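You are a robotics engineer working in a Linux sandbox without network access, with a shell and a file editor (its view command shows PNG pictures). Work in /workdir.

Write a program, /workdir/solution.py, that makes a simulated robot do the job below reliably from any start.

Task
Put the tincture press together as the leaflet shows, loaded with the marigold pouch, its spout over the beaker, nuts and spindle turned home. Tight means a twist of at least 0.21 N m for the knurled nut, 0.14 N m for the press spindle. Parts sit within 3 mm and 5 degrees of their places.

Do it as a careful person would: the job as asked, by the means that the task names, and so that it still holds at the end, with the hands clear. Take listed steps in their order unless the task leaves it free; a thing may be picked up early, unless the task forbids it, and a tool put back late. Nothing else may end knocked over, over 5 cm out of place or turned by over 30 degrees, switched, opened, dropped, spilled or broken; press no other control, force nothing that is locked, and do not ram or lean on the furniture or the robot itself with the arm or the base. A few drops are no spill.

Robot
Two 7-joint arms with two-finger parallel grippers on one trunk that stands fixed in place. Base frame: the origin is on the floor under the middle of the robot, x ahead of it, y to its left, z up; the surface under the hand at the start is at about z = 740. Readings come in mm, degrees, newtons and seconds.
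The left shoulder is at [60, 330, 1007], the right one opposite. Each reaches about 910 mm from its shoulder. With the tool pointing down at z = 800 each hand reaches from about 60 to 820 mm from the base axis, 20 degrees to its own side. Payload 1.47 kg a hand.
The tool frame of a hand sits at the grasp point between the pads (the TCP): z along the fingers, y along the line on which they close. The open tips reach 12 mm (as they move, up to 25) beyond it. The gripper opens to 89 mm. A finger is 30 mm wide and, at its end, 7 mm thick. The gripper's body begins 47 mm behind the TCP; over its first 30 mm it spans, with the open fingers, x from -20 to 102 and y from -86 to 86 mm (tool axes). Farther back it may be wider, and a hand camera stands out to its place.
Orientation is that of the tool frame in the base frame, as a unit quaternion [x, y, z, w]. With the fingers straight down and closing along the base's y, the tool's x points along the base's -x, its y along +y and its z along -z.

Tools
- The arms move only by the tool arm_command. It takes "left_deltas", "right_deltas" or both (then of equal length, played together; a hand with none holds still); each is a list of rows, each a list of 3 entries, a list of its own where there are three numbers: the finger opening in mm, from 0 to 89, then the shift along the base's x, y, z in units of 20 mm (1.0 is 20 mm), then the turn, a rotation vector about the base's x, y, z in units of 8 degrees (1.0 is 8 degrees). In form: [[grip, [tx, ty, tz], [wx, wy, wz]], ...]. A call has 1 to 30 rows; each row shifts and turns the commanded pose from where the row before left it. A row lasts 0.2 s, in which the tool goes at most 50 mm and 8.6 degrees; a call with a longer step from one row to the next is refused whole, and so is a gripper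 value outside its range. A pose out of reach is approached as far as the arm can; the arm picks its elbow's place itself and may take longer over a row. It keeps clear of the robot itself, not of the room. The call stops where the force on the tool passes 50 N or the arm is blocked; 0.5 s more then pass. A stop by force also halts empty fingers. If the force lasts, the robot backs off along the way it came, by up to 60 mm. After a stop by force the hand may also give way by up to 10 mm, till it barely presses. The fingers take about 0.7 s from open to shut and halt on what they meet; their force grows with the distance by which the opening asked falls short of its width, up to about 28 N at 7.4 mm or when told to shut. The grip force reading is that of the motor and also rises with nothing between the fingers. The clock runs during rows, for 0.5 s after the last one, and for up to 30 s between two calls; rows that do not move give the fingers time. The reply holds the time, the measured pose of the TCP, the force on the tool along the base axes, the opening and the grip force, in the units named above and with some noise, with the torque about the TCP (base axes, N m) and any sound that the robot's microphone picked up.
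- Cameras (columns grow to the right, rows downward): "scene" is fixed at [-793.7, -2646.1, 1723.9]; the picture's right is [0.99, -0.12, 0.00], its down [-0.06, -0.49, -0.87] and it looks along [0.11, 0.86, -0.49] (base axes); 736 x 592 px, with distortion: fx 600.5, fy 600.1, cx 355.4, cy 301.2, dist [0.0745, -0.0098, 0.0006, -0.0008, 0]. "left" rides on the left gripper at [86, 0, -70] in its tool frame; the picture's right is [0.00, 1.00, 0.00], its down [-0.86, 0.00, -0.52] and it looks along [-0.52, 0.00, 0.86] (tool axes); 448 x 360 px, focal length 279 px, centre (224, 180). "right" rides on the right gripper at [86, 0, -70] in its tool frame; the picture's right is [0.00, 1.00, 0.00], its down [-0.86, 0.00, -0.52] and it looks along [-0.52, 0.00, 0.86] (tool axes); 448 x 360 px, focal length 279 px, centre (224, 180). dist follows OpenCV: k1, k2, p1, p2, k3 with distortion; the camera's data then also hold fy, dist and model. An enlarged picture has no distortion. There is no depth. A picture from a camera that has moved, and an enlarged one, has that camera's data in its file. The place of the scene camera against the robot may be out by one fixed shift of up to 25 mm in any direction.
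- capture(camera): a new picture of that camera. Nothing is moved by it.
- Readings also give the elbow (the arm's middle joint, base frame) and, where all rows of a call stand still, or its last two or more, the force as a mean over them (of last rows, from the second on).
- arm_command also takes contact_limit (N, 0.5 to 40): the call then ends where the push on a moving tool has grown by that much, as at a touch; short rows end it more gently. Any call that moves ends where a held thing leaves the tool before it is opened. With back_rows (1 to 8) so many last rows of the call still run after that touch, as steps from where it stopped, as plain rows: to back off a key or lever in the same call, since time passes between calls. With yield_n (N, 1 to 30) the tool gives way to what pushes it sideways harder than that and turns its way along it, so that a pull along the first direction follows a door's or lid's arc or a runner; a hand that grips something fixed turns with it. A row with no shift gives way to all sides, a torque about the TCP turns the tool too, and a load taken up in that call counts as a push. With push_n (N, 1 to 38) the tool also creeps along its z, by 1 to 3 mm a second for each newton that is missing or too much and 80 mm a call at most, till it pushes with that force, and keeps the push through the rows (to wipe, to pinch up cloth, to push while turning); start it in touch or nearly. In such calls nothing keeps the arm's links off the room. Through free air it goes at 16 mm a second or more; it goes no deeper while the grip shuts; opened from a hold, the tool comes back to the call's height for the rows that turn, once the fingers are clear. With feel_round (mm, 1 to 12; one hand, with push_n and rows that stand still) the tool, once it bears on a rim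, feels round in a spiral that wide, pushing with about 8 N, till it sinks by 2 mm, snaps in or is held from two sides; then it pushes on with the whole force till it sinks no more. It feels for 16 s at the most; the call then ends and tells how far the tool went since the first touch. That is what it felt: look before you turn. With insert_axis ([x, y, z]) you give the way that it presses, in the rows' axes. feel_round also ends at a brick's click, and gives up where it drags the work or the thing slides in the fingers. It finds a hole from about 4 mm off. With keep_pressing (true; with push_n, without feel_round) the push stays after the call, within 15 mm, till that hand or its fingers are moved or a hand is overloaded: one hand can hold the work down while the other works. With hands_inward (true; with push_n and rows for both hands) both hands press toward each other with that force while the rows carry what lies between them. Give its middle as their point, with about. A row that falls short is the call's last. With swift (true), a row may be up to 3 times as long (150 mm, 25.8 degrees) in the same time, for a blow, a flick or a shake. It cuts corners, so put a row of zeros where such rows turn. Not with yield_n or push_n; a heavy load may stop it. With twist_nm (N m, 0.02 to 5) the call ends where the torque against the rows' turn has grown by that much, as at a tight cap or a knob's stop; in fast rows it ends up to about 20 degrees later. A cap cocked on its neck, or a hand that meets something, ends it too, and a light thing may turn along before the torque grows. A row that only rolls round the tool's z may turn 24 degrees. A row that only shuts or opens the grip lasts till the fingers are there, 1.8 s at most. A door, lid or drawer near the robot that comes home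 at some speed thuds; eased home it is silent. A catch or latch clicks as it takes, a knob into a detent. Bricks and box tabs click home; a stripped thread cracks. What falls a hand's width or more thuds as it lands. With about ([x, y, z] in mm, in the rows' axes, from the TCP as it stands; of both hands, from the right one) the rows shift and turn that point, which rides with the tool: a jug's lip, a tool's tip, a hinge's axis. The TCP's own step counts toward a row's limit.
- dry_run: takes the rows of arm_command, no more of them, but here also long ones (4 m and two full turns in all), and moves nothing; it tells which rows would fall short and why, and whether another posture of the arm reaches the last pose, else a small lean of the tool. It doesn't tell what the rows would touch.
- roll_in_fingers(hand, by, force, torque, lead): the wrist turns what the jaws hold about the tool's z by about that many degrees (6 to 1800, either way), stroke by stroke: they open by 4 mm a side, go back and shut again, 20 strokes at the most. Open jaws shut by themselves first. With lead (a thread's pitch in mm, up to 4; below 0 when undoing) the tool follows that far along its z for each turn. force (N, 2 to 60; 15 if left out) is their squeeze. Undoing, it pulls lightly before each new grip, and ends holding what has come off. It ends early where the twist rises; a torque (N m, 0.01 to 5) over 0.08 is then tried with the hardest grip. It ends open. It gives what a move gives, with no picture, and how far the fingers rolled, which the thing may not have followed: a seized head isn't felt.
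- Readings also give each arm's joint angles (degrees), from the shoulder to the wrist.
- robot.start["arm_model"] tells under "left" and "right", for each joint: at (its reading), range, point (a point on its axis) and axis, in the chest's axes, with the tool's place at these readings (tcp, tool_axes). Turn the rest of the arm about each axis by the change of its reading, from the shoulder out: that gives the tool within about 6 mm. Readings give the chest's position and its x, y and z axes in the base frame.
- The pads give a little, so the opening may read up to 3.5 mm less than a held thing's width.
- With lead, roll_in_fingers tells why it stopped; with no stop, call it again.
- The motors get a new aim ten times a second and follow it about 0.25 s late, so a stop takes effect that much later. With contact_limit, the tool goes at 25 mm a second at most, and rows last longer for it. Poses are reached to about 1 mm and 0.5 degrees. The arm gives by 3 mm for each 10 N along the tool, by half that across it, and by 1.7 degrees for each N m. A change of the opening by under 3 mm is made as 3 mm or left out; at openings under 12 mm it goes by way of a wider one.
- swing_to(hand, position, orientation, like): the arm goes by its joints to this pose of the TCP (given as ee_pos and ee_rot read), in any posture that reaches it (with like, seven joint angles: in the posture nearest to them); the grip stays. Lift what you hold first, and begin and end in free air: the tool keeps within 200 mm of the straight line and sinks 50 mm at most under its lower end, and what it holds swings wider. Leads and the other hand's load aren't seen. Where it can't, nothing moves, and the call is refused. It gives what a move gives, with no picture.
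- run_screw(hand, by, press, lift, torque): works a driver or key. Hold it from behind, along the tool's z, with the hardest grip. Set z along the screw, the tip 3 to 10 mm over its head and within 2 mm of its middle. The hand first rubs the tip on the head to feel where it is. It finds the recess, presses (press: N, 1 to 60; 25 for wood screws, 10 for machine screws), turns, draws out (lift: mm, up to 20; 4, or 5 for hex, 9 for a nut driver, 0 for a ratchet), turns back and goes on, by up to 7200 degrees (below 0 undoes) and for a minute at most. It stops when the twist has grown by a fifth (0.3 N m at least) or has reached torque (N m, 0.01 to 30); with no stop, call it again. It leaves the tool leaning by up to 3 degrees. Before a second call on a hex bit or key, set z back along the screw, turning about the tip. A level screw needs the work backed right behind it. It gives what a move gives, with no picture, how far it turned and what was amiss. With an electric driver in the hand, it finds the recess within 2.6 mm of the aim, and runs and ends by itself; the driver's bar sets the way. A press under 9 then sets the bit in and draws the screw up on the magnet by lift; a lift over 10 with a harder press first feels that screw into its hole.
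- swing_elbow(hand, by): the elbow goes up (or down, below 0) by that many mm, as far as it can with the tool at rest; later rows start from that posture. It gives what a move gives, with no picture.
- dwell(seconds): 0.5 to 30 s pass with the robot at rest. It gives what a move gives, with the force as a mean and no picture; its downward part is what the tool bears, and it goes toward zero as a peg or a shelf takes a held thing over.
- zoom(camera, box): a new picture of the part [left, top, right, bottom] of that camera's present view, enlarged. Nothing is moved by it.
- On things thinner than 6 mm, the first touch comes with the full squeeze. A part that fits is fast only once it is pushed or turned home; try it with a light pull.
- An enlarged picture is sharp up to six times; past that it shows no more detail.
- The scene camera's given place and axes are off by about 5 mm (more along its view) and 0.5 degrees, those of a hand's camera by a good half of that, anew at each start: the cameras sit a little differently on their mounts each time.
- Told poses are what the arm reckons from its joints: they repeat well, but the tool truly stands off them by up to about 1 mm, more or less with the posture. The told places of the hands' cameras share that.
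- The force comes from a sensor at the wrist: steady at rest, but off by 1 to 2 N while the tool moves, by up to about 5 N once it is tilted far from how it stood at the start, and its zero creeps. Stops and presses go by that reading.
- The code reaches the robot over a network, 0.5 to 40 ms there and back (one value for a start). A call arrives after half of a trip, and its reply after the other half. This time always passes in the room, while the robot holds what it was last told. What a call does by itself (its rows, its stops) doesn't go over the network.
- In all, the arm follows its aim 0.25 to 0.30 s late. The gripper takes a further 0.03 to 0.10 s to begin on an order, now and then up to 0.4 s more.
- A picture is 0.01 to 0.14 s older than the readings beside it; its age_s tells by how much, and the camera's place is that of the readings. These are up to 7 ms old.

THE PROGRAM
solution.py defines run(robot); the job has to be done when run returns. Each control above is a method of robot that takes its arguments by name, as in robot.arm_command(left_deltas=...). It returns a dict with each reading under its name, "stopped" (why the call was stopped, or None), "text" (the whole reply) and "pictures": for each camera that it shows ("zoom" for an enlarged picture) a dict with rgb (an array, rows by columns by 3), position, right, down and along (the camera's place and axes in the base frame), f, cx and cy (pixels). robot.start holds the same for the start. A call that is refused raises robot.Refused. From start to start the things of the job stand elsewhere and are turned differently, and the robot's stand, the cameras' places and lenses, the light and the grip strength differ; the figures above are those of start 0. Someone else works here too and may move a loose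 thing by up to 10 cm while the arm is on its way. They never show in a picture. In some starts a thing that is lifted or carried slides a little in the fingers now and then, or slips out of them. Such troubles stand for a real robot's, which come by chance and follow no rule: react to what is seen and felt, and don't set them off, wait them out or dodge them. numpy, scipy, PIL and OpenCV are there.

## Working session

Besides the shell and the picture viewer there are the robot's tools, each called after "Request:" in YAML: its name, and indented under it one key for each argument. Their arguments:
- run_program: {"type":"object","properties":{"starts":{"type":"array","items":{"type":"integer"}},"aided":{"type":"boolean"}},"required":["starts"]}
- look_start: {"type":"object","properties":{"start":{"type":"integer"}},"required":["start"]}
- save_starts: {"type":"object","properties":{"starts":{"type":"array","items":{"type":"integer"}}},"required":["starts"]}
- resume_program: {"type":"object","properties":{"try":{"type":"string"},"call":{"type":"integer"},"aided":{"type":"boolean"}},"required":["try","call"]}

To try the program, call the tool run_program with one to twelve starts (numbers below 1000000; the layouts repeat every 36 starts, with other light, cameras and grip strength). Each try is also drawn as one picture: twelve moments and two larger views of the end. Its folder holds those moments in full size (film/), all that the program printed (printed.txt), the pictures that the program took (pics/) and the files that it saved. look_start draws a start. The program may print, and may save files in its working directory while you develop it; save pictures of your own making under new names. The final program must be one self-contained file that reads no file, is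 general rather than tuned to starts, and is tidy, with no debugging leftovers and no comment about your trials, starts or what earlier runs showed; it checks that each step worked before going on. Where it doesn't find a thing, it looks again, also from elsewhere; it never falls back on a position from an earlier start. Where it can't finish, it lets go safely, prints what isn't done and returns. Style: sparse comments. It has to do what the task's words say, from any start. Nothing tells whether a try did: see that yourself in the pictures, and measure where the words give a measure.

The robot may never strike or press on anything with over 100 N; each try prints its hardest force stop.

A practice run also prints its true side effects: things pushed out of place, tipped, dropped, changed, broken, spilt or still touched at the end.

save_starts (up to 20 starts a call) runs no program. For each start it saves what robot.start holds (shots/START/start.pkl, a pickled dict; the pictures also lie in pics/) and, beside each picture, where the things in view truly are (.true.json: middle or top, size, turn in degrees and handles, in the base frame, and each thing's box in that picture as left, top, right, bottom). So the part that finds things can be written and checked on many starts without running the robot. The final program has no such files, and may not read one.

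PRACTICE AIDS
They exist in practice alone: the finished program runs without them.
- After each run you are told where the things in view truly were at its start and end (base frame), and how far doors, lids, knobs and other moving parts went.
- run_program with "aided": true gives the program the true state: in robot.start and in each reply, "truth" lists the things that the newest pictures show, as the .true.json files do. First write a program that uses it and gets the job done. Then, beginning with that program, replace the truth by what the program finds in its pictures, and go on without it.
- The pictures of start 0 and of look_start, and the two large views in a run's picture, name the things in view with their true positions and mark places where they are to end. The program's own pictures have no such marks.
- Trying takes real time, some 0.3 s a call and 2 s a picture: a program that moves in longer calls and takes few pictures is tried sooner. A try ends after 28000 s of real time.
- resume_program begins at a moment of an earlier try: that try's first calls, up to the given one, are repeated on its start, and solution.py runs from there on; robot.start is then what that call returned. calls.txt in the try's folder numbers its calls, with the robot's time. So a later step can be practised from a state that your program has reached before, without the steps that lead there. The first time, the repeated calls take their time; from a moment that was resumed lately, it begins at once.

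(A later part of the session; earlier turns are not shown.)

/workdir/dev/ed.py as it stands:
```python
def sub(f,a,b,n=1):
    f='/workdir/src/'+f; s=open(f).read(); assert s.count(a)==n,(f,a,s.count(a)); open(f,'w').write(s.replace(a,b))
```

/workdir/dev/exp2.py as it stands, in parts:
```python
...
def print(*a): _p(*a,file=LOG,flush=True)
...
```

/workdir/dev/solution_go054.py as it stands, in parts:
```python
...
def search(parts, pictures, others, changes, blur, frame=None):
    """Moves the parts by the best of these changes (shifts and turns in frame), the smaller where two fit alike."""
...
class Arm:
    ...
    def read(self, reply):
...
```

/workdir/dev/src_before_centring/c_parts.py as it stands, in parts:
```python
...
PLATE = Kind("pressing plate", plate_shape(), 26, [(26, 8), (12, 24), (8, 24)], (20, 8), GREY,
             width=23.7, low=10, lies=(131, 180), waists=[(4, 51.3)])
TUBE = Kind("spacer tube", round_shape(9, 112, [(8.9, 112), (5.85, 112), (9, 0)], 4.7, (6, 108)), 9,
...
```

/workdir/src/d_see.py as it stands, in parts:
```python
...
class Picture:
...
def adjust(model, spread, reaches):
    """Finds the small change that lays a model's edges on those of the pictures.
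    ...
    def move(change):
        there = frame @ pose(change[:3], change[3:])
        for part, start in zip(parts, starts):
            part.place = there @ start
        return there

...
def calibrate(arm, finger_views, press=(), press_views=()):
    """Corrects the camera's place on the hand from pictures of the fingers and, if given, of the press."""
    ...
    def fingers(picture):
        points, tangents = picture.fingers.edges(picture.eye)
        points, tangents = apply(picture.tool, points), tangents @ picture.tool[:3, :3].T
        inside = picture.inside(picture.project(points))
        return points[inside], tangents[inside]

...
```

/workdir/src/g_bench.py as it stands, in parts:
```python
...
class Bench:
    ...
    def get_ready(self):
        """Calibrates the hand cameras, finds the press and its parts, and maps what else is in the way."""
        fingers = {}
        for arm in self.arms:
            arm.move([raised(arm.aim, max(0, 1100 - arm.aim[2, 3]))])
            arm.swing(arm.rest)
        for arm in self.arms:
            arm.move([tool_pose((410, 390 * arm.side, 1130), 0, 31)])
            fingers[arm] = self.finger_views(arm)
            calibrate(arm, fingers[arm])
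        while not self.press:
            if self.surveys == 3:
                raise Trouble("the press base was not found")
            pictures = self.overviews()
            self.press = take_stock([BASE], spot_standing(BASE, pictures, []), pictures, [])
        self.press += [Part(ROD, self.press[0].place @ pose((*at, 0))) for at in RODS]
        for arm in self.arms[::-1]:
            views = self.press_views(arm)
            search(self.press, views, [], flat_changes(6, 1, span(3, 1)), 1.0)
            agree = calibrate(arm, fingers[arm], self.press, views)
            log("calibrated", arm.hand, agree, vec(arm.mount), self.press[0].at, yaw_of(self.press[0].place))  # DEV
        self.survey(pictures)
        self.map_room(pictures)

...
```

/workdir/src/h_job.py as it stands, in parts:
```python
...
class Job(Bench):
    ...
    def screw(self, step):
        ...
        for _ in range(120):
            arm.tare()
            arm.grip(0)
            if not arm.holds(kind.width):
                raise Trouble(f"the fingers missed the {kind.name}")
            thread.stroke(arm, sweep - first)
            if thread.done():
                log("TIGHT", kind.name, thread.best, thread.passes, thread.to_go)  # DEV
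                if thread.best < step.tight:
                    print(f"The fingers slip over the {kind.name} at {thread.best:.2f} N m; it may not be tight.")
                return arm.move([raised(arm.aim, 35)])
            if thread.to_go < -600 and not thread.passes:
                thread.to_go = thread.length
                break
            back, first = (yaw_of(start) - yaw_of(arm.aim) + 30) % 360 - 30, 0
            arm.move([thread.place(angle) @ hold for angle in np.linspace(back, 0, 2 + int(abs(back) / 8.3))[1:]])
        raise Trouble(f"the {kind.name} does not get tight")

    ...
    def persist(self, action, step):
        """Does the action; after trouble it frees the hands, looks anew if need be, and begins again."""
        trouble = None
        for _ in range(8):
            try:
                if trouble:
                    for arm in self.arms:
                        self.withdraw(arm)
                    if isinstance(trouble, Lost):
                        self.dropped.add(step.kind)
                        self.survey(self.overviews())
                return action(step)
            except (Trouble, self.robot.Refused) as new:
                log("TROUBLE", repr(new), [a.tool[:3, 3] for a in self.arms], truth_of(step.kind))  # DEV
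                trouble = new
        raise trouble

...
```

```bash
cd /workdir/dev && python - <<'EOF'
from ed import sub
sub('c_parts.py', 'width=23.7, low=10, lies=(131, 180)', 'width=23.2, low=13, lies=(131, 180)')
EOF
cd /workdir && cat src/d_see.py
```

```text
# ---------------------------------------------------------------- pictures

def sample(image, pixels):
    flat = pixels.reshape(-1, 2).astype(np.float32)
    rows = np.resize(flat, (-(-len(flat) // 1000), 1000, 2))
    values = cv2.remap(image, rows, None, cv2.INTER_LINEAR, borderMode=cv2.BORDER_REPLICATE)
    return values.reshape(len(rows) * 1000, -1)[:len(flat)].reshape(*pixels.shape[:-1], -1)


def edge_field(tone, blur):
    """Cosine and sine of twice the direction across the edge at each pixel, fading where it is faint."""
    smooth = cv2.GaussianBlur(tone, (0, 0), blur)
    gx, gy = (cv2.Sobel(smooth, -1, *order, scale=1 / 8) for order in ((1, 0), (0, 1)))
    xx, yy, xy = (np.einsum("ijk,ijk->ij", a, b) for a, b in ((gx, gx), (gy, gy), (gx, gy)))
    field = cv2.GaussianBlur(np.dstack([xx - yy, 2 * xy, xx + yy]), (0, 0), blur)
    return field[..., :2] / (field[..., 2:] + 0.05 / (0.64 + blur ** 2))


def chroma(rgb):
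    logs = np.log(rgb.astype(np.float32) + 4)
    return logs[..., ::2] - logs[..., 1:2]


class Picture:
    def __init__(self, data, arm):
        self.rgb, self.f = data["rgb"], data["f"]
        self.centre = np.array([data["cx"], data["cy"]]) - 0.5
        self.arm, self.tool, self.fingers = arm, arm.tool, finger_shape(arm.gap)
        self.load, self.grasp = arm.load, arm.grasp
        self.fields = {}

    def tone(self):
        return cv2.GaussianBlur(np.sqrt(self.rgb.astype(np.float32) + 4), (0, 0), 0.8)

    @property
    def camera(self):
        return self.tool @ self.arm.camera @ self.arm.mount

    @property
    def eye(self):
        return self.camera[:3, 3]

    def project(self, points):
        local = (points - self.eye) @ self.camera[:3, :3]
        return self.centre + self.f * local[..., :2] / np.maximum(local[..., 2:], 1.0)

    def lift(self, pixels, z):
        """The points at height z that these pixels show."""
        flat = (np.asarray(pixels, float) - self.centre) / self.f
        rays = np.concatenate([flat, np.ones_like(flat[..., :1])], -1) @ self.camera[:3, :3].T
        return self.eye + rays * ((z - self.eye[2]) / np.minimum(rays[..., 2:], -0.05))

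    def scale(self, point):
        """Pixels to the mm at this point."""
        return self.f / max((point - self.eye) @ self.camera[:3, 2], 20.0)

    def inside(self, pixels):
        return ((pixels > 4) & (pixels < np.array(self.rgb.shape[1::-1]) - 5)).all(-1)

    def shows(self, points, parts=()):
        """Which of the points lie in view and behind neither the fingers, what they hold, nor one of the parts."""
        seen = self.inside(self.project(points))
        solids = [(self.fingers, self.tool, 0.8), *((part.shape, part.place, -0.4) for part in parts)]
        if self.load and self.load not in parts:
            solids.append((self.load.shape, self.tool @ self.grasp, 1.5))
        for shape, place, grow in solids:
            if seen.any():
                back = inverse(place)
                seen[seen] = ~shape.hides(apply(back, points[seen]), apply(back, self.eye), grow)
        return seen

    def edges_of(self, parts, others=()):
        points, tangents = [], []
        for part in parts:
            p, t = part.shape.edges(apply(inverse(part.place), self.eye), self.scale(part.at) > 2.5, not upright(part.place))
            points.append(apply(part.place, p))
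            tangents.append(t @ part.place[:3, :3].T)
        points, tangents = np.vstack(points), np.vstack(tangents)
        seen = self.shows(points, [*parts, *(other for other in others if other not in parts)])
        return points[seen], tangents[seen]

    def normals(self, points, tangents):
        along = unit(self.project(points + 0.2 * tangents) - self.project(points))
        return np.stack([-along[..., 1], along[..., 0]], -1)

    def support(self, points, tangents, blur):
        """For each edge point, from -1 to 1, how well an edge of the picture runs within about blur mm of it."""
        blur = float(np.clip(np.round(blur * self.scale(points.reshape(-1, 3).mean(0))), 0.6, 12))
        if blur not in self.fields:
            self.fields[blur] = edge_field(self.tone, blur)
        field, (x, y) = sample(self.fields[blur], self.project(points)), np.moveaxis(self.normals(points, tangents), -1, 0)
        return field[..., 0] * (x * x - y * y) + field[..., 1] * 2 * x * y

    def find_edges(self, pixels, normals, reach):
        """The strongest edge within reach pixels along each normal: its offset and its strength."""
        step = max(0.5, reach / 16)
        offsets = span(reach + 2 * step, step)
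        along = np.stack([normals[:, 1], -normals[:, 0]], 1)
        probes = pixels[:, None] + offsets[:, None] * normals[:, None]
        profile = sum(sample(self.tone, probes + k * along[:, None]) for k in (-1.5, 0, 1.5)) / 3
        slope = length(profile[:, 2:] - profile[:, :-2]) / (2 * step)
        before, here, after = slope[:, :-2], slope[:, 1:-1], slope[:, 2:]
        peak = (here >= before) & (here > after)
        offsets = offsets[2:-2]
        best = np.argmax(peak * np.sqrt(here) * np.exp(-0.5 * (offsets / (0.7 * reach)) ** 2), 1)
        a, b, c = (v[np.arange(len(best)), best] for v in (before, here, after))
        shift = np.clip(0.5 * (a - c) / np.minimum(a - 2 * b + c, -1e-6), -0.5, 0.5)
        return offsets[best] + shift * step, np.where(peak.any(1), b, 0.0)


def adjust(model, spread, reaches):
    """Finds the small change that lays a model's edges on those of the pictures.

    model(change) gives a list of (picture, place, tangents), where place(change) gives the edge points; spread is
    how large each entry of the change is expected to be; reaches are the search widths in mm, one for each round.
    Returns the change and the share of the edge points that agree with it.
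    """
    spread = np.array(spread, float)
    change = np.zeros(len(spread))
    free = np.flatnonzero(spread)
    agree = 0.0
    for reach in reaches:
        found = []
        for picture, place, tangents in model(change):
            if len(tangents) < 6:
                continue
            points = place(change)
            pixels, normals = picture.project(points), picture.normals(points, tangents)
            scale = picture.scale(points.mean(0))
            width = max(reach * scale, 2.0)
            offset, strength = picture.find_edges(pixels, normals, width)
            moved = [picture.project(place(change + 0.02 * np.eye(len(change))[k])) - pixels for k in free]
            slope = np.stack([(m * normals).sum(1) for m in moved], 1) / 0.02 / scale
            clear = strength ** 2 / (strength ** 2 + 0.12 ** 2)
            found.append((offset / scale, slope, clear, clear / (1 + len(points) / 60), np.full(len(points), width / scale)))
        if not found:
            return change, 0.0
        miss, slope, clear, weight, size = (np.concatenate(column) for column in zip(*found))
        step = np.zeros(len(free))
        for narrowing in (0.8, 0.5, 0.35, 0.25):
            w = weight / (1 + ((miss - slope @ step) / (narrowing * size)) ** 2) ** 2 / (0.6 * size) ** 2
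            normal = slope.T @ (slope * w[:, None]) + np.diag(spread[free] ** -2.0)
            step = np.linalg.solve(normal, slope.T @ (w * miss) - change[free] / spread[free] ** 2)
        change[free] += step
        agree = float(np.mean((np.abs(miss - slope @ step) < 0.55 * size) & (clear > 0.3)))
    return change, agree


def refine(parts, pictures, others, spread, reaches=(2, 1.2, 0.7, 0.5), frame=None):
    """Moves the parts as one body, by shifts and turns in frame, till they fit the pictures; returns how well."""
    frame = pose(parts[0].at) if frame is None else frame
    starts = [inverse(frame) @ part.place for part in parts]

    def move(change):
        there = frame @ pose(change[:3], change[3:])
        for part, start in zip(parts, starts):
            part.place = there @ start
        return there

    def model(change):
        back = inverse(move(change))
        for picture in pictures:
            points, tangents = picture.edges_of(parts, others)
            yield picture, lambda c, home=apply(back, points): apply(frame @ pose(c[:3], c[3:]), home), tangents

    change, agree = adjust(model, spread, reaches)
    move(change)
    return agree


def rate(parts, pictures, others, motions, blur):
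    """How well the pictures bear out the parts' edges after each of these motions."""
    total, count = np.zeros(len(motions)), 10
    for picture in pictures:
        points, tangents = picture.edges_of(parts, others)
        if len(points):
            thin = 1 + len(points) * len(motions) // 150000
            turn = np.swapaxes(motions[:, :3, :3], 1, 2)
            total += thin * picture.support(apply(motions, points[::thin]), tangents[::thin] @ turn, blur).sum(1)
            count += len(points)
    return total / count


def search(parts, pictures, others, changes, blur, frame=None):
    """Moves the parts by the best of these changes (shifts and turns in frame), the smaller where two fit alike."""
    frame = pose(parts[0].at) if frame is None else frame
    motions = frame @ pose(changes[:, :3], changes[:, 3:]) @ inverse(frame)
    best = np.argmax(rate(parts, pictures, others, motions, blur) - 0.005 * length(changes))
    for part in parts:
        part.place = motions[best] @ part.place


def calibrate(arm, finger_views, press=(), press_views=()):
    """Corrects the camera's place on the hand from pictures of the fingers and, if given, of the press."""
    def remounted(picture, change):
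        return picture.camera @ inverse(pose(change[..., :3], change[..., 3:6])) @ inverse(picture.camera)

    def fingers(picture):
        points, tangents = picture.fingers.edges(picture.eye)
        points, tangents = apply(picture.tool, points), tangents @ picture.tool[:3, :3].T
        inside = picture.inside(picture.project(points))
        return points[inside], tangents[inside]

    def shifted(change):
        return press[0].place @ pose(change[6:9], change[9] * UP) @ inverse(press[0].place)

    def model(_):
        for picture in finger_views:
            points, tangents = fingers(picture)
            yield picture, lambda c, view=picture, p=points: apply(remounted(view, c), p), tangents
        for picture in press_views:
            points, tangents = picture.edges_of(press)
            yield picture, lambda c, view=picture, p=points: apply(remounted(view, c) @ shifted(c), p), tangents

    if not press:
        changes, rating = grid(span(7, 1), span(7, 1), span(12, 2), [0], [0], [0]), 0
        for picture in finger_views:
            points, tangents = fingers(picture)
            rating += picture.support(apply(remounted(picture, changes), points[::2]), tangents[::2], 0.4).sum(1)
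        arm.mount = pose(changes[rating.argmax(), :3])
    spread = [2, 2, 3, 0.3, 0.3, 0.3] + [3, 3, 3, 1] * bool(press)
    change, agree = adjust(model, spread, (3, 2, 1.2, 0.8, 0.5, 0.4, 0.4)[0 if press else 2:])
    arm.mount = arm.mount @ pose(change[:3], change[3:6])
    if press:
        motion = shifted(change)
        for part in press:
            part.place = motion @ part.place
    return agree


def flat_changes(reach, step, turns=(0,)):
    return grid(span(reach, step), span(reach, step), [0], [0], [0], turns)


# ---------------------------------------------------------------- finding the parts

CELL = 1.25
NEAR_CORNER, FAR_CORNER = np.array([140, -700]), np.array([1060, 720])


def plane(low, high, z, cell):
    xs, ys = (np.arange(a, b, cell) for a, b in zip(low, high))
    return grid(xs, ys, [z]).reshape(len(xs), len(ys), 3)


def ring_kernels(radius):
    half = int(radius / CELL) + 3
    down, across = np.mgrid[-half:half + 1, -half:half + 1] * CELL
    weight, angle = np.exp(-0.5 * ((np.hypot(down, across) - radius) / 0.8) ** 2), 2 * np.arctan2(down, across)
    return [(weight * wave(angle) / weight.sum()).astype(np.float32) for wave in (np.cos, np.sin)]


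def probe_points(part):
    radius, z = part.kind.probe
    return apply(part.place, z * UP + radius * heading(np.arange(0, 360, 15)))


def tint_miss(part, picture):
    """How far the colour at the part's place is from its kind's, in units of its scatter."""
    tint = np.median(chroma(sample(picture.rgb, picture.project(probe_points(part)))), 0) - picture.arm.table_tint
    return length(tint - part.kind.tint[:2]) / part.kind.tint[2]


def ends_mixed_up(beaker, picture):
    """Whether the end that faces the camera is the other one: only the rim is much darker than what lies on both sides of it."""
    along = apply(inverse(beaker.place), picture.eye)[2] - 19
    circles = [apply(beaker.place, 38 * (along > 0) * UP + radius * heading(np.arange(0, 360, 5))) for radius in (17, 20.2, 23.5)]
    inner, ring, outer = (sample(picture.rgb, picture.project(circle)).mean(1) + 1 for circle in circles)
    log("rim", along, np.percentile(ring / np.minimum(inner, outer), 20))  # DEV
    return abs(along) > 50 and (np.percentile(ring / np.minimum(inner, outer), 20) < 0.54) != (along > 0)


def ring_centres(kind, picture):
    """Upright parts whose circles the picture shows, with a score for each."""
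    (rows, columns), floor = picture.rgb.shape[:2], TABLE + kind.stand
    corners = picture.lift(grid((0, columns), (0, rows)), floor + kind.rings[0][1])[:, :2]
    low, high = np.maximum(NEAR_CORNER - kind.rings[0][0], corners.min(0)), np.minimum(FAR_CORNER + kind.rings[0][0], corners.max(0))
    if (high - low).min() < 2 * kind.rings[0][0]:
        return []
    response = 0
    for z, rings in itertools.groupby(kind.rings, key=lambda ring: ring[1]):
        points = plane(low, high, floor + z, CELL)
        pixels = picture.project(points)
        field = edge_field(sample(picture.tone, pixels), 0.6) * picture.inside(pixels)[..., None]
        kernels = [ring_kernels(radius) for radius, _ in rings]
        response += sum(cv2.filter2D(field[..., k], -1, pair[k], borderType=cv2.BORDER_CONSTANT)
                        for pair in kernels for k in (0, 1)) / len(kind.rings)
    peaks = np.argwhere((response == cv2.dilate(response, np.ones((13, 13), np.uint8))) & (response > 0.3))
    peaks = sorted(map(tuple, peaks), key=lambda peak: -response[peak])[:25]
    parts = [Part(kind, pose((*points[peak][:2], floor))) for peak in peaks]
    return [(response[peak] - 0.04 * tint_miss(part, picture) ** 2, part) for peak, part in zip(peaks, parts)]


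def crowds(part, other):
    """Whether the part would stand inside the other; one that lies on its side may be propped on it."""
    solids = other.shape.prisms(other.place)
    solids[:, 6] = 0
    if part.on_side:
        return gaps(as_balls([part.middle + 8 * UP]), solids).min() < 2
    return gaps(np.array([[*part.at[:2], 0.0, 0.0]]), solids).min() < 0.7 * min(part.kind.radius, 50)


def rating(parts, pictures, others, blur=0.4):
    return rate(parts, pictures, others, np.eye(4)[None], blur)[0]


def locate(parts, pictures, others, reach=0, sag=0):
    """Fits parts, as one body, within reach (and sag in height) of where they were; returns their rating."""
    turning = parts[0].turning
    if reach:
        search(parts, pictures, others, flat_changes(reach, 1.5, span(6 * turning, 3)), 1.2)
    search(parts, pictures, others, flat_changes(2.4, 0.4), 0.3)
    refine(parts, pictures, others, (1, 1, sag, 0, 0, turning * (2 if reach else 0.5)), (1.2, 0.8, 0.5, 0.5))
    return rating(parts, pictures, others)


def locate_load(arm, pictures):
    """Measures how the load sits in the fingers, where it may have slid and swung; returns its rating."""
    part, turning, fits = arm.load, bool(arm.load.kind.period), []
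    pads, before = pose(apply(arm.tool, (0, 0, finger_reach(arm.gap) - 8))) @ spin(yaw_of(arm.tool)), arm.tool @ arm.grasp
    across = grid(span(2, 0.5), span(1, 0.5), [0], [0], [0], span(2.4 * turning, 0.8)), 0.3
    slid = grid(span(5, 0.5), [0], np.arange(-8, 2, 0.5), [0], [0], [0]), 0.3
    swung = grid(span(9, 1.5), [0], np.arange(-12, 5, 1.5), [0], span(16, 4), [0]), 1.2
    closer = grid(span(2.5, 0.5), [0], span(2.5, 0.5), [0], span(3, 1.5), [0]), 0.3
    for searches in ([across], [slid, across], [swung, closer, across]):
        part.place, loose = before, len(searches) > 1
        for changes, blur in searches:
            search([part], pictures, [], changes, blur, pads)
        refine([part], pictures, [], (1, 0.5, 0.5 + loose, 0.5, 0.7 + loose, turning), (1.2, 0.8, 0.5, 0.5), pads)
        moved = length(part.at - before[:3, 3]) + 2 * length(turn_between(before, part.place))
        fits.append((rating([part], pictures, []), 0.03 * loose + 0.006 * moved, part.place))
    score, _, part.place = max(fits, key=lambda fit: fit[0] - fit[1])
    log("load", part.kind.name, *(fit[0] for fit in fits), vec(inverse(pads) @ part.place @ inverse(before) @ pads), off(part)); keep(pictures[-1], "load", part)  # DEV
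    arm.grasp = inverse(arm.tool) @ part.place
    return score


def face(part, pictures, blur):
    """Turns a part to the yaw that its edges bear out best."""
    places = part.place @ spin(np.arange(0, part.kind.period or 1, 3))
    part.place = max(places, key=lambda place: rating([Part(part.kind, place)], pictures, [], blur))


def views_of(part, pictures, others):
    return [view for view in pictures if view.shows(probe_points(part), others).mean() > 0.7]


def verify(part, pictures, others):
    """Fits a likely part to each picture that shows it, and leaves it at the typical place; returns its score."""
    fits = []
    for view in views_of(part, pictures, others):
        seen = Part(part.kind, part.place)
        refine([seen], [view], others, (3, 3, 0, 0, 0, 3 * part.turning), (4, 2, 1.2))
        fits.append((rating([seen], [view], others, 0.6), tint_miss(seen, view), *seen.at, turn_between(part.place, seen.place)[2]))
    if not fits:
        return 0
    typical = np.median(fits, 0)
    part.place = pose(typical[2:5], typical[5] * UP) @ pose(-part.at) @ part.place
    # A part on its side shows fewer clear edges than one that stands; one that is turned over looks much like it.
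    allowance = 0 if upright(part.place) else 0.12 if lean_of(part.place) < 110 else -0.18
    return typical[0] - 0.02 * np.min(fits, 0)[1] ** 2 + allowance


def spot_standing(kind, pictures, others):
    """Likely upright parts of this kind."""
    marks = [(*mark, picture) for picture in pictures for mark in ring_centres(kind, picture)]
    found = []
    for _, part, picture in sorted(marks, key=lambda mark: -mark[0]):
        if len(found) < 5 and all(length(part.at - old.at) > 8 for old in found) and not any(crowds(part, other) for other in others):
            face(part, [picture], 1.5)
            found.append(part)
    return found


def spot_lying(kind, tilt, patch, pictures, others, blur):
    """The part that fits best of those that lie at this tilt with their middle on a point of the patch."""
    motions, fits = pose(patch - patch.mean(0)), []
    for yaw in range(0, 360 if tilt % 180 else kind.period or 1, 6):
        place = kind.lying(tilt, yaw, patch.mean(0))
        ratings = rate([Part(kind, place)], pictures, others, motions, blur)
        fits.append((ratings.max(), motions[ratings.argmax()] @ place))
    return Part(kind, max(fits, key=lambda fit: fit[0])[1])


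def take_stock(kinds, likely, pictures, known):
    """Those of the likely parts that the pictures bear out, the clearest first, one for each of the kinds at most."""
    wanted, found = list(kinds), []
    for score, part in sorted(((verify(part, pictures, known), part) for part in likely), key=lambda pair: -pair[0]):
        if score > 0.42 and part.kind in wanted and not any(crowds(part, other) for other in known + found):
            log("spotted", part.kind.name, score, part.at, yaw_of(part.place), lean_of(part.place))  # DEV
            wanted.remove(part.kind)
            found.append(part)
    return found


def table_tint(pictures):
    points = plane((480, -300), (700, 300), TABLE, 8).reshape(-1, 3)
    return np.median(np.vstack([chroma(sample(view.rgb, view.project(points)))[view.shows(points)] for view in pictures]), 0)


def bare_table(cells, pictures):
    """Which cells belong to the stretch of smooth, table-coloured surface that the pictures show."""
    points, bare = cells.reshape(-1, 3), False
    for picture in pictures:
        pixels, smooth = picture.project(points), cv2.GaussianBlur(picture.rgb, (0, 0), 1.2)
        texture = cv2.morphologyEx(np.log(smooth + np.float32(4)), cv2.MORPH_GRADIENT, np.ones((9, 9), np.uint8))
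        plain = length(chroma(sample(smooth, pixels)) - picture.arm.table_tint) < 0.17
        bare = bare | (picture.shows(points) & plain & (sample(texture, pixels).max(1) < 0.2))
    bare = ndimage.binary_opening(bare.reshape(cells.shape[:2]), np.ones((3, 3)))
    # The table's front edge runs right across; a gap in that line must not let the floor in.
    bare[ndimage.binary_erosion(bare, np.ones((3, 1))).mean(1) < 0.25] = False
    labels, _ = ndimage.label(bare)
    return labels == np.bincount(labels.ravel(), minlength=2)[1:].argmax() + 1
```

```bash
cd /workdir/dev && python - <<'EOF'
from ed import sub
sub('h_job.py', '''                if thread.best < step.tight:
                    print(f"The fingers slip over the {kind.name} at {thread.best:.2f} N m; it may not be tight.")
''', '''                verdict = "tight" if thread.best >= step.tight else "perhaps not tight"
                print(f"The {kind.name} is {verdict} at {thread.best:.2f} N m.")
''')
sub('h_job.py', '''                trouble = new
        raise trouble''', '''                print(f"Setback: {new}.")
                trouble = new
        raise trouble''')
EOF
cd /workdir && dev/build.sh final && (python -m pyflakes solution.py 2>&1 | head); python - <<'EOF'
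import ast,re,collections
s=open('/workdir/solution.py').read()
t=ast.parse(s)
names=collections.Counter(re.findall(r'\w+',s))
for n in ast.walk(t):
    if isinstance(n,(ast.FunctionDef,ast.ClassDef)) and names[n.name]<2: print('unused',n.name)
    if isinstance(n,ast.Name) and isinstance(n.ctx,ast.Store) and names[n.id]<2: print('unused var',n.id)
for f in ast.walk(t):
    if isinstance(f,ast.FunctionDef):
        st={n.id for n in ast.walk(f) if isinstance(n,ast.Name) and isinstance(n.ctx,ast.Store)}|{a.arg for a in f.args.args}
        ld={n.id for n in ast.walk(f) if isinstance(n,ast.Name) and isinstance(n.ctx,ast.Load)}
        if st-ld-{'_'}: print(f.name, st-ld-{'_'})
print(max(map(len,s.split('\n'))))
print([l for l in s.split('\n') if re.search(r'\blog\(|keep\(|truth|off\(',l)])
EOF
grep -n "#" solution.py | grep -v -- "-----"
```

```text
1874 solution.py
python3.13: No module named pyflakes
unused run
finger_views {'self'}
get_ready {'agree'}
check_load {'self'}
let_go {'self'}
lower {'self'}
146
['    logs = np.log(rgb.astype(np.float32) + 4)', '        texture = cv2.morphologyEx(np.log(smooth + np.float32(4)), cv2.MORPH_GRADIENT, np.ones((9, 9), np.uint8))']
257:    radius: float = 0   # of the room that it takes on the table
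258:    rings: list = ()    # radius and height of the circles that it is spotted by
259:    probe: tuple = ()   # radius and height of the circle where its colour is read
260:    tint: tuple = ()    # log of red to green and of blue to green against the table's, and their scatter
261:    period: float = 0   # the turn after which it looks the same; 0 if it is round
262:    width: float = 0    # between the fingers
263:    squeeze: float = 3.2  # by which the opening asked falls short of that
264:    low: float = 0      # of the finger tips above its foot
265:    lift: float = 45    # till it is free of where it stood
266:    stand: float = 0    # of its foot above the table, in the rack
267:    rack: Shape = None  # the piece of the rack that it stands in
268:    lies: tuple = ()    # the tilts at which it comes to rest when it has tipped over
269:    waists: list = ()   # height and width of where it is gripped then; it is stood up by the first
388:    seat: tuple         # of its foot in the frame of that part, where it is let go
389:    depth: float        # that it slides on
390:    sink: float = 0     # that it goes on from there, by its weight or its thread
392:    tight: float = 0    # N m
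795:    # A part on its side shows fewer clear edges than one that stands; one that is turned over looks much like it.
845:    # The table's front edge runs right across; a gap in that line must not let the floor in.
853:REACH = 644  # from the shoulder to the wrist
921:        # The tool moves in steps of 1 mm and 0.6 degrees; a miss of more than half a step means that the aim is off.
1082:PLAY = 16  # by which the fingers are wider than a part when they come down round it
1090:        # The pads' lower corner stays at the height low, and the axis crosses their end up to gain higher.
1324:        # A long straight front is the leaflet's, which leans back; anything else may rise sheer.
1361:        # The pads slip over a knurl, and each slow pass draws it up a little more; the margin asked shrinks with them.
1582:        # Eased off by steps, the pouch drops straight down.
1637:        # A part that spans both rods swings in the fingers before a touch is felt, so it is watched on the way.
1773:            # Fingers that close along the lean set it upright.
```

```bash
cd /workdir/dev && python - <<'EOF'
from ed import sub
sub('g_bench.py', '''            agree = calibrate(arm, fingers[arm], self.press, views)
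            log("calibrated", arm.hand, agree, vec''', '''            calibrate(arm, fingers[arm], self.press, views)
            log("calibrated", arm.hand, vec''')
sub('d_see.py', '''    change, agree = adjust(model, spread, (3, 2, 1.2, 0.8, 0.5, 0.4, 0.4)[0 if press else 2:])''', '''    change, _ = adjust(model, spread, (3, 2, 1.2, 0.8, 0.5, 0.4, 0.4)[0 if press else 2:])''')
sub('d_see.py', '''            part.place = motion @ part.place
    return agree
''', '''            part.place = motion @ part.place
''')
EOF
cd /workdir; grep -n "refine(\|adjust(" src/*.py
```

```text
src/d_see.py:112:def adjust(model, spread, reaches):
src/d_see.py:150:def refine(parts, pictures, others, spread, reaches=(2, 1.2, 0.7, 0.5), frame=None):
src/d_see.py:167:    change, agree = adjust(model, spread, reaches)
src/d_see.py:223:    change, _ = adjust(model, spread, (3, 2, 1.2, 0.8, 0.5, 0.4, 0.4)[0 if press else 2:])
src/d_see.py:313:    refine(parts, pictures, others, (1, 1, sag, 0, 0, turning * (2 if reach else 0.5)), (1.2, 0.8, 0.5, 0.5))
src/d_see.py:329:        refine([part], pictures, [], (1, 0.5, 0.5 + loose, 0.5, 0.7 + loose, turning), (1.2, 0.8, 0.5, 0.5), pads)
src/d_see.py:353:        refine([seen], [view], others, (3, 3, 0, 0, 0, 3 * part.turning), (4, 2, 1.2))
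src/h_job.py:212:        refine([part], pictures, others, (1, 1, 1, 0, 0, part.turning), (1.5, 1, 0.6, 0.5))
src/h_job.py:487:        refine([head], pictures, self.parts(), (0.3, 0.3, 0.3, 0, 0, 3), (0.8, 0.5, 0.4))
```

```bash
cd /workdir/dev && python - <<'EOF'
from ed import sub
f='d_see.py'
sub(f, '''    Returns the change and the share of the edge points that agree with it.
''', '')
sub(f, '''    agree = 0.0
''', '')
sub(f, '''found.append((offset / scale, slope, clear, clear / (1''', '''found.append((offset / scale, slope, clear / (1''')
sub(f, '''            return change, 0.0
        miss, slope, clear, weight, size''', '''            break
        miss, slope, weight, size''')
sub(f, '''        agree = float(np.mean((np.abs(miss - slope @ step) < 0.55 * size) & (clear > 0.3)))
    return change, agree''', '''    return change''')
sub(f, '''till they fit the pictures; returns how well."""''', '''till they fit the pictures."""''')
sub(f, '''    change, agree = adjust(model, spread, reaches)
    move(change)
    return agree
''', '''    move(adjust(model, spread, reaches))
''')
sub(f, '''    change, _ = adjust(''', '''    change = adjust(''')
EOF
cd /workdir && sed -n 112,166p src/d_see.py && dev/build.sh final && cp solution.py dev/final_v1.py
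```

```text
def adjust(model, spread, reaches):
    """Finds the small change that lays a model's edges on those of the pictures.

    model(change) gives a list of (picture, place, tangents), where place(change) gives the edge points; spread is
    how large each entry of the change is expected to be; reaches are the search widths in mm, one for each round.
    """
    spread = np.array(spread, float)
    change = np.zeros(len(spread))
    free = np.flatnonzero(spread)
    for reach in reaches:
        found = []
        for picture, place, tangents in model(change):
            if len(tangents) < 6:
                continue
            points = place(change)
            pixels, normals = picture.project(points), picture.normals(points, tangents)
            scale = picture.scale(points.mean(0))
            width = max(reach * scale, 2.0)
            offset, strength = picture.find_edges(pixels, normals, width)
            moved = [picture.project(place(change + 0.02 * np.eye(len(change))[k])) - pixels for k in free]
            slope = np.stack([(m * normals).sum(1) for m in moved], 1) / 0.02 / scale
            clear = strength ** 2 / (strength ** 2 + 0.12 ** 2)
            found.append((offset / scale, slope, clear / (1 + len(points) / 60), np.full(len(points), width / scale)))
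        if not found:
            break
        miss, slope, weight, size = (np.concatenate(column) for column in zip(*found))
        step = np.zeros(len(free))
        for narrowing in (0.8, 0.5, 0.35, 0.25):
            w = weight / (1 + ((miss - slope @ step) / (narrowing * size)) ** 2) ** 2 / (0.6 * size) ** 2
            normal = slope.T @ (slope * w[:, None]) + np.diag(spread[free] ** -2.0)
            step = np.linalg.solve(normal, slope.T @ (w * miss) - change[free] / spread[free] ** 2)
        change[free] += step
    return change


def refine(parts, pictures, others, spread, reaches=(2, 1.2, 0.7, 0.5), frame=None):
    """Moves the parts as one body, by shifts and turns in frame, till they fit the pictures."""
    frame = pose(parts[0].at) if frame is None else frame
    starts = [inverse(frame) @ part.place for part in parts]

    def move(change):
        there = frame @ pose(change[:3], change[3:])
        for part, start in zip(parts, starts):
            part.place = there @ start
        return there

    def model(change):
        back = inverse(move(change))
        for picture in pictures:
            points, tangents = picture.edges_of(parts, others)
            yield picture, lambda c, home=apply(back, points): apply(frame @ pose(c[:3], c[3:]), home), tangents

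    move(adjust(model, spread, reaches))


1868 solution.py
```

Request:
run_program:
  starts: [219,220,221,222,225,226,229,230,232]
  aided: false

```text
start 219: the program ran to its end; ended at 1442 s after 941 calls; force stops 0; side effects: none; picture: runs/057_start219/film.png
truly, at the start (base frame, mm): small beaker middle [606.0, -188.0, 759.0], turned -94.0 degrees; juice pan middle [584.0, 227.0, 750.0], turned 91.0 degrees; drain plate middle [713.0, 330.0, 746.0], turned -107.0 degrees; press basket middle [729.0, 165.0, 771.0], turned 117.0 degrees; marigold pouch middle [798.0, 357.0, 761.0], turned -138.0 degrees; pressing plate middle [453.0, 45.0, 752.0], turned -172.0 degrees; spacer tube middle [688.0, -205.0, 804.0], turned -90.0 degrees; spacer tube middle [688.0, -260.0, 804.0], turned -90.0 degrees; crossbar middle [779.0, -230.0, 752.0], turned 56.0 degrees; handwheel middle [829.0, -400.0, 750.0], turned 80.0 degrees; knurled nut middle [549.0, -210.0, 748.0], turned 12.0 degrees; knurled nut middle [429.0, -226.0, 748.0], turned -115.0 degrees; press spindle middle [688.0, -330.0, 802.0], turned -90.0 degrees; press base middle [626.0, -30.0, 846.0], turned -90.0 degrees
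truly, at the end (base frame, mm): small beaker middle [579.0, -30.0, 773.0], turned -124.0 degrees; juice pan middle [646.0, -29.0, 808.0], turned -91.0 degrees; press basket middle [658.0, -31.0, 833.0], turned 87.0 degrees; pressing plate middle [659.0, -30.0, 868.0], turned 118.0 degrees; spacer tube middle [659.0, 42.0, 859.0], turned -128.0 degrees; spacer tube middle [658.0, -102.0, 859.0], turned -20.0 degrees; crossbar middle [659.0, -29.0, 927.0], turned 90.0 degrees; handwheel middle [658.0, -29.0, 978.0], turned 151.0 degrees; knurled nut middle [658.0, -102.0, 939.0], turned -82.0 degrees; knurled nut middle [658.0, 42.0, 939.0], turned -150.0 degrees; press spindle middle [659.0, -29.0, 927.0], turned -119.0 degrees
The knurled nut is tight at 0.27 N m.
The knurled nut is tight at 0.28 N m.
The press spindle is tight at 0.18 N m.
The press is put together.

start 220: the program ran to its end; ended at 1403 s after 936 calls; force stops 0; side effects: none; picture: runs/057_start220/film.png
truly, at the start (base frame, mm): small beaker middle [607.0, 14.0, 759.0], turned 12.0 degrees; juice pan middle [372.0, 417.0, 750.0], turned -114.0 degrees; drain plate middle [649.0, 544.0, 746.0], turned -3.0 degrees; press basket middle [381.0, 225.0, 771.0], turned 169.0 degrees; marigold pouch middle [537.0, 264.0, 761.0], turned 75.0 degrees; pressing plate middle [326.0, -75.0, 752.0], turned -142.0 degrees; spacer tube middle [538.0, -105.0, 804.0], turned -90.0 degrees; spacer tube middle [538.0, -160.0, 804.0], turned -90.0 degrees; crossbar middle [374.0, -218.0, 752.0], turned 105.0 degrees; handwheel middle [640.0, -113.0, 750.0], turned 101.0 degrees; knurled nut middle [558.0, -62.0, 748.0], turned -94.0 degrees; press spindle middle [538.0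, -230.0, 802.0], turned -90.0 degrees; press base middle [476.0, 70.0, 846.0], turned -90.0 degrees; leaflet middle [767.0, 169.0, 873.0], turned -96.0 degrees
truly, at the end (base frame, mm): small beaker middle [429.0, 71.0, 773.0], turned -148.0 degrees; juice pan middle [497.0, 70.0, 808.0], turned -90.0 degrees; press basket middle [509.0, 70.0, 833.0], turned 140.0 degrees; pressing plate middle [509.0, 70.0, 868.0], turned -117.0 degrees; spacer tube middle [508.0, -1.0, 859.0], turned -92.0 degrees; spacer tube middle [508.0, 142.0, 859.0], turned -104.0 degrees; crossbar middle [508.0, 70.0, 927.0], turned 90.0 degrees; handwheel middle [508.0, 69.0, 978.0], turned 66.0 degrees; knurled nut middle [508.0, 142.0, 939.0], turned -2.0 degrees; knurled nut middle [508.0, -2.0, 939.0], turned -127.0 degrees; press spindle middle [508.0, 70.0, 927.0], turned -23.0 degrees
The knurled nut is tight at 0.28 N m.
The knurled nut is tight at 0.28 N m.
The press spindle is tight at 0.18 N m.
The press is put together.

start 221: the program ran to its end; ended at 1782 s after 1294 calls; force stops 0; side effects: none; picture: runs/057_start221/film.png
truly, at the start (base frame, mm): small beaker middle [541.0, -113.0, 759.0], turned -135.0 degrees; juice pan middle [487.0, 325.0, 750.0], turned -174.0 degrees; drain plate middle [731.0, 176.0, 746.0], turned 134.0 degrees; press basket middle [524.0, 512.0, 771.0], turned 74.0 degrees; marigold pouch middle [631.0, 310.0, 761.0], turned -96.0 degrees; pressing plate middle [412.0, 116.0, 752.0], turned -75.0 degrees; spacer tube middle [638.0, -105.0, 804.0], turned -90.0 degrees; spacer tube middle [638.0, -160.0, 804.0], turned -90.0 degrees; crossbar middle [558.0, -356.0, 752.0], turned -2.0 degrees;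 handwheel middle [515.0, -255.0, 750.0], turned 123.0 degrees; knurled nut middle [682.0, -99.0, 748.0], turned -53.0 degrees; knurled nut middle [443.0, -90.0, 748.0], turned 10.0 degrees; press spindle middle [638.0, -230.0, 802.0], turned -90.0 degrees; press base middle [576.0, 70.0, 846.0], turned -90.0 degrees
truly, at the end (base frame, mm): small beaker middle [528.0, 71.0, 773.0], turned -75.0 degrees; juice pan middle [596.0, 71.0, 808.0], turned -90.0 degrees; press basket middle [608.0, 69.0, 833.0], turned 3.0 degrees; pressing plate middle [608.0, 70.0, 868.0], turned -73.0 degrees; spacer tube middle [608.0, 142.0, 859.0], turned -111.0 degrees; spacer tube middle [608.0, -2.0, 859.0], turned -150.0 degrees; crossbar middle [608.0, 71.0, 927.0], turned -91.0 degrees; handwheel middle [608.0, 71.0, 978.0], turned 157.0 degrees; knurled nut middle [608.0, -2.0, 939.0], turned -39.0 degrees; knurled nut middle [608.0, 142.0, 939.0], turned 19.0 degrees; press spindle middle [608.0, 71.0, 927.0], turned -110.0 degrees
Setback: the pressing plate is not where it was.
The knurled nut is tight at 0.23 N m.
The knurled nut is tight at 0.25 N m.
The press spindle is tight at 0.18 N m.
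The press is put together.

start 222: the program ran to its end; ended at 1488 s after 1048 calls; force stops 0; side effects: none; picture: runs/057_start222/film.png
truly, at the start (base frame, mm): small beaker middle [369.0, -271.0, 759.0], turned -169.0 degrees; juice pan middle [392.0, 190.0, 750.0], turned 60.0 degrees; drain plate middle [661.0, 109.0, 746.0], turned 9.0 degrees; press basket middle [756.0, 264.0, 771.0], turned 44.0 degrees; marigold pouch middle [590.0, 192.0, 761.0], turned 16.0 degrees; pressing plate middle [327.0, 33.0, 752.0], turned 125.0 degrees; spacer tube middle [588.0, -205.0, 804.0], turned -90.0 degrees; spacer tube middle [588.0, -260.0, 804.0], turned -90.0 degrees; crossbar middle [655.0, -320.0, 752.0], turned -77.0 degrees; handwheel middle [424.0, -400.0, 750.0], turned 26.0 degrees; knurled nut middle [358.0, -155.0, 748.0], turned 94.0 degrees; knurled nut middle [537.0, -214.0, 748.0], turned 75.0 degrees; press spindle middle [588.0, -330.0, 802.0], turned -90.0 degrees; press base middle [526.0, -30.0, 846.0], turned -90.0 degrees; leaflet middle [869.0, -80.0, 873.0], turned -89.0 degrees
truly, at the end (base frame, mm): small beaker middle [479.0, -30.0, 773.0], turned -179.0 degrees; juice pan middle [547.0, -29.0, 808.0], turned -90.0 degrees; press basket middle [558.0, -29.0, 833.0], turned 5.0 degrees; pressing plate middle [558.0, -29.0, 868.0], turned 124.0 degrees; spacer tube middle [558.0, -102.0, 859.0], turned -78.0 degrees; spacer tube middle [558.0, 42.0, 859.0], turned -140.0 degrees; crossbar middle [558.0, -30.0, 927.0], turned -90.0 degrees; handwheel middle [558.0, -30.0, 978.0], turned 72.0 degrees; knurled nut middle [558.0, 42.0, 939.0], turned 110.0 degrees; knurled nut middle [558.0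, -102.0, 939.0], turned 79.0 degrees; press spindle middle [558.0, -30.0, 927.0], turned -19.0 degrees
The knurled nut is tight at 0.28 N m.
The knurled nut is tight at 0.30 N m.
The press spindle is tight at 0.18 N m.
The press is put together.

start 225: the program ran to its end; ended at 1567 s after 1148 calls; force stops 0; side effects: none; picture: runs/057_start225/film.png
truly, at the start (base frame, mm): small beaker middle [515.0, -236.0, 759.0], turned 50.0 degrees; juice pan middle [508.0, 398.0, 750.0], turned 52.0 degrees; drain plate middle [741.0, 252.0, 746.0], turned 42.0 degrees; press basket middle [676.0, 475.0, 771.0], turned -167.0 degrees; marigold pouch middle [646.0, 231.0, 761.0], turned -148.0 degrees; pressing plate middle [492.0, 197.0, 752.0], turned -138.0 degrees; spacer tube middle [688.0, -105.0, 804.0], turned -90.0 degrees; spacer tube middle [688.0, -160.0, 804.0], turned -90.0 degrees; crossbar middle [592.0, -227.0, 752.0], turned 89.0 degrees; handwheel middle [773.0, -159.0, 750.0], turned 110.0 degrees; knurled nut middle [532.0, -372.0, 748.0], turned 177.0 degrees; knurled nut middle [517.0, -168.0, 748.0], turned -158.0 degrees; press spindle middle [688.0, -230.0, 802.0], turned -90.0 degrees; press base middle [626.0, 70.0, 846.0], turned -90.0 degrees
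truly, at the end (base frame, mm): small beaker middle [578.0, 70.0, 773.0], turned -35.0 degrees; juice pan middle [647.0, 71.0, 808.0], turned -90.0 degrees; press basket middle [659.0, 70.0, 833.0], turned 133.0 degrees; pressing plate middle [659.0, 70.0, 868.0], turned -99.0 degrees; spacer tube middle [658.0, 142.0, 859.0], turned -127.0 degrees; spacer tube middle [658.0, -2.0, 859.0], turned -128.0 degrees; crossbar middle [658.0, 70.0, 927.0], turned 90.0 degrees; handwheel middle [658.0, 71.0, 978.0], turned 160.0 degrees; knurled nut middle [658.0, -2.0, 939.0], turned -152.0 degrees; knurled nut middle [658.0, 142.0, 939.0], turned -114.0 degrees; press spindle middle [658.0, 70.0, 927.0], turned -109.0 degrees
Setback: the pressing plate is not where it was.
The knurled nut is tight at 0.26 N m.
Setback: the knurled nut slipped from the fingers.
The knurled nut is tight at 0.26 N m.
The press spindle is tight at 0.18 N m.
The press is put together.

start 226: the program ran to its end; ended at 1574 s after 1028 calls; force stops 0; side effects: none; picture: runs/057_start226/film.png
truly, at the start (base frame, mm): small beaker middle [674.0, -144.0, 759.0], turned -48.0 degrees; juice pan middle [607.0, 313.0, 750.0], turned -175.0 degrees; drain plate middle [672.0, 186.0, 746.0], turned -59.0 degrees; press basket middle [717.0, 464.0, 771.0], turned -95.0 degrees; marigold pouch middle [824.0, 184.0, 761.0], turned 8.0 degrees; pressing plate middle [500.0, 46.0, 752.0], turned 142.0 degrees; spacer tube middle [738.0, -155.0, 804.0], turned -90.0 degrees; spacer tube middle [738.0, -210.0, 804.0], turned -90.0 degrees; crossbar middle [849.0, -253.0, 752.0], turned -102.0 degrees; handwheel middle [572.0, -239.0, 750.0], turned -152.0 degrees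; knurled nut middle [549.0, 148.0, 748.0], turned -59.0 degrees; knurled nut middle [467.0, -236.0, 748.0], turned 106.0 degrees; press spindle middle [738.0, -280.0, 802.0], turned -90.0 degrees; press base middle [676.0, 20.0, 846.0], turned -90.0 degrees
truly, at the end (base frame, mm): small beaker middle [629.0, 21.0, 773.0], turned -68.0 degrees; juice pan middle [696.0, 20.0, 808.0], turned -90.0 degrees; press basket middle [707.0, 20.0, 833.0], turned -166.0 degrees; pressing plate middle [708.0, 20.0, 868.0], turned 41.0 degrees; spacer tube middle [707.0, -51.0, 859.0], turned -138.0 degrees; spacer tube middle [708.0, 93.0, 859.0], turned -109.0 degrees; crossbar middle [708.0, 21.0, 927.0], turned 90.0 degrees; handwheel middle [708.0, 21.0, 978.0], turned -101.0 degrees; knurled nut middle [708.0, -52.0, 939.0], turned -41.0 degrees; knurled nut middle [708.0, 92.0, 939.0], turned 84.0 degrees; press spindle middle [708.0, 21.0, 927.0], turned -103.0 degrees
The knurled nut is tight at 0.26 N m.
The knurled nut is tight at 0.27 N m.
The press spindle is tight at 0.18 N m.
The press is put together.

start 229: the program ran to its end; ended at 1525 s after 1117 calls; force stops 0; side effects: none; picture: runs/057_start229/film.png
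truly, at the start (base frame, mm): small beaker middle [696.0, 188.0, 759.0], turned 163.0 degrees; juice pan middle [394.0, 268.0, 750.0], turned -79.0 degrees; drain plate middle [602.0, 337.0, 746.0], turned 169.0 degrees; press basket middle [594.0, 215.0, 771.0], turned 109.0 degrees; marigold pouch middle [540.0, 448.0, 761.0], turned -113.0 degrees; pressing plate middle [403.0, -13.0, 752.0], turned -20.0 degrees; spacer tube middle [638.0, -155.0, 804.0], turned -90.0 degrees; spacer tube middle [638.0, -210.0, 804.0], turned -90.0 degrees; crossbar middle [512.0, -213.0, 752.0], turned -71.0 degrees; handwheel middle [405.0, -221.0, 750.0], turned 19.0 degrees; knurled nut middle [610.0, -351.0, 748.0], turned -94.0 degrees; knurled nut middle [691.0, -122.0, 748.0], turned -137.0 degrees; press spindle middle [638.0, -280.0, 802.0], turned -90.0 degrees; press base middle [576.0, 20.0, 846.0], turned -90.0 degrees
truly, at the end (base frame, mm): small beaker middle [529.0, 20.0, 773.0], turned 123.0 degrees; juice pan middle [596.0, 20.0, 808.0], turned -90.0 degrees; press basket middle [609.0, 19.0, 833.0], turned 98.0 degrees; marigold pouch middle [608.0, 20.0, 835.0], turned -121.0 degrees; pressing plate middle [609.0, 19.0, 868.0], turned 50.0 degrees; spacer tube middle [608.0, -52.0, 859.0], turned -118.0 degrees; spacer tube middle [608.0, 92.0, 859.0], turned -140.0 degrees; crossbar middle [608.0, 19.0, 927.0], turned -90.0 degrees; handwheel middle [607.0, 20.0, 978.0], turned 57.0 degrees; knurled nut middle [608.0, 92.0, 939.0], turned -161.0 degrees; knurled nut middle [608.0, -52.0, 939.0], turned -172.0 degrees; press spindle middle [608.0, 19.0, 927.0], turned -122.0 degrees
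Setback: the crossbar slipped from the fingers.
Setback: the knurled nut is not where it was.
The knurled nut is tight at 0.27 N m.
The knurled nut is tight at 0.28 N m.
The press spindle is tight at 0.19 N m.
The press is put together.

start 230: the program ran to its end; ended at 1150 s after 991 calls; force stops 0; side effects: none; picture: runs/057_start230/film.png
truly, at the start (base frame, mm): small beaker middle [575.0, -248.0, 759.0], turned -41.0 degrees; juice pan middle [464.0, 257.0, 750.0], turned 167.0 degrees; drain plate middle [747.0, 45.0, 746.0], turned 134.0 degrees; press basket middle [586.0, 404.0, 771.0], turned 70.0 degrees; marigold pouch middle [681.0, 273.0, 761.0], turned 74.0 degrees; pressing plate middle [395.0, -85.0, 752.0], turned 12.0 degrees; spacer tube middle [638.0, -205.0, 804.0], turned -90.0 degrees; spacer tube middle [638.0, -260.0, 804.0], turned -90.0 degrees; crossbar middle [757.0, -233.0, 752.0], turned -92.0 degrees; handwheel middle [451.0, -396.0, 750.0], turned 28.0 degrees; knurled nut middle [492.0, -280.0, 748.0], turned 2.0 degrees; knurled nut middle [571.0, -369.0, 748.0], turned -92.0 degrees; press spindle middle [638.0, -330.0, 802.0], turned -90.0 degrees; press base middle [576.0, -30.0, 846.0], turned -90.0 degrees
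truly, at the end (base frame, mm): small beaker middle [527.0, -31.0, 773.0], turned -47.0 degrees; juice pan middle [597.0, -30.0, 808.0], turned -90.0 degrees; press basket middle [609.0, -30.0, 833.0], turned 62.0 degrees; pressing plate middle [610.0, -30.0, 868.0], turned 3.0 degrees; spacer tube middle [607.0, -102.0, 859.0], turned -108.0 degrees; spacer tube middle [608.0, 43.0, 859.0], turned -160.0 degrees; crossbar middle [608.0, -30.0, 927.0], turned -90.0 degrees; handwheel middle [451.0, -396.0, 750.0], turned 28.0 degrees; knurled nut middle [608.0, 42.0, 939.0], turned 117.0 degrees; knurled nut middle [644.0, -147.0, 754.0], turned -21.0 degrees; press spindle middle [638.0, -330.0, 802.0], turned -90.0 degrees
Setback: the juice pan slipped from the fingers.
Setback: the press basket slipped from the fingers.
The knurled nut is tight at 0.28 N m.
Setback: the knurled nut slipped from the fingers.
Setback: the knurled nut slipped from the fingers.
Setback: no arm can bring the knurled nut to its place.
Setback: no arm can bring the knurled nut to its place.
Setback: no arm can bring the knurled nut to its place.
Setback: no arm can bring the knurled nut to its place.
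Setback: no arm can bring the knurled nut to its place.
Setback: no arm can bring the knurled nut to its place.
Stopped: no arm can bring the knurled nut to its place. Not done: knurled nut, press spindle, handwheel.

start 232: the program ran to its end; ended at 1390 s after 979 calls; force stops 0; side effects: none; picture: runs/057_start232/film.png
truly, at the start (base frame, mm): small beaker middle [440.0, -84.0, 759.0], turned 6.0 degrees; juice pan middle [496.0, 313.0, 750.0], turned 78.0 degrees; drain plate middle [673.0, 245.0, 746.0], turned -73.0 degrees; press basket middle [765.0, 483.0, 771.0], turned -173.0 degrees; marigold pouch middle [680.0, 394.0, 761.0], turned 42.0 degrees; pressing plate middle [429.0, 88.0, 752.0], turned 131.0 degrees; spacer tube middle [688.0, -105.0, 804.0], turned -90.0 degrees; spacer tube middle [688.0, -160.0, 804.0], turned -90.0 degrees; crossbar middle [647.0, -62.0, 752.0], turned 180.0 degrees; handwheel middle [482.0, -347.0, 750.0], turned 91.0 degrees; knurled nut middle [486.0, -250.0, 748.0], turned 159.0 degrees; knurled nut middle [500.0, -120.0, 748.0], turned 173.0 degrees; press spindle middle [688.0, -230.0, 802.0], turned -90.0 degrees; press base middle [626.0, 70.0, 846.0], turned -90.0 degrees
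truly, at the end (base frame, mm): small beaker middle [578.0, 70.0, 773.0], turned 36.0 degrees; juice pan middle [646.0, 70.0, 808.0], turned -90.0 degrees; press basket middle [658.0, 70.0, 833.0], turned 137.0 degrees; pressing plate middle [658.0, 70.0, 868.0], turned 20.0 degrees; spacer tube middle [658.0, 142.0, 859.0], turned -128.0 degrees; spacer tube middle [657.0, -2.0, 859.0], turned -129.0 degrees; crossbar middle [658.0, 70.0, 927.0], turned 90.0 degrees; handwheel middle [658.0, 70.0, 978.0], turned -110.0 degrees; knurled nut middle [658.0, -2.0, 939.0], turned -149.0 degrees; knurled nut middle [658.0, 142.0, 939.0], turned -152.0 degrees; press spindle middle [658.0, 70.0, 927.0], turned -108.0 degrees
The knurled nut is tight at 0.28 N m.
Setback: the knurled nut is not where it was.
The knurled nut is tight at 0.26 N m.
The press spindle is tight at 0.18 N m.
The press is put together.
```

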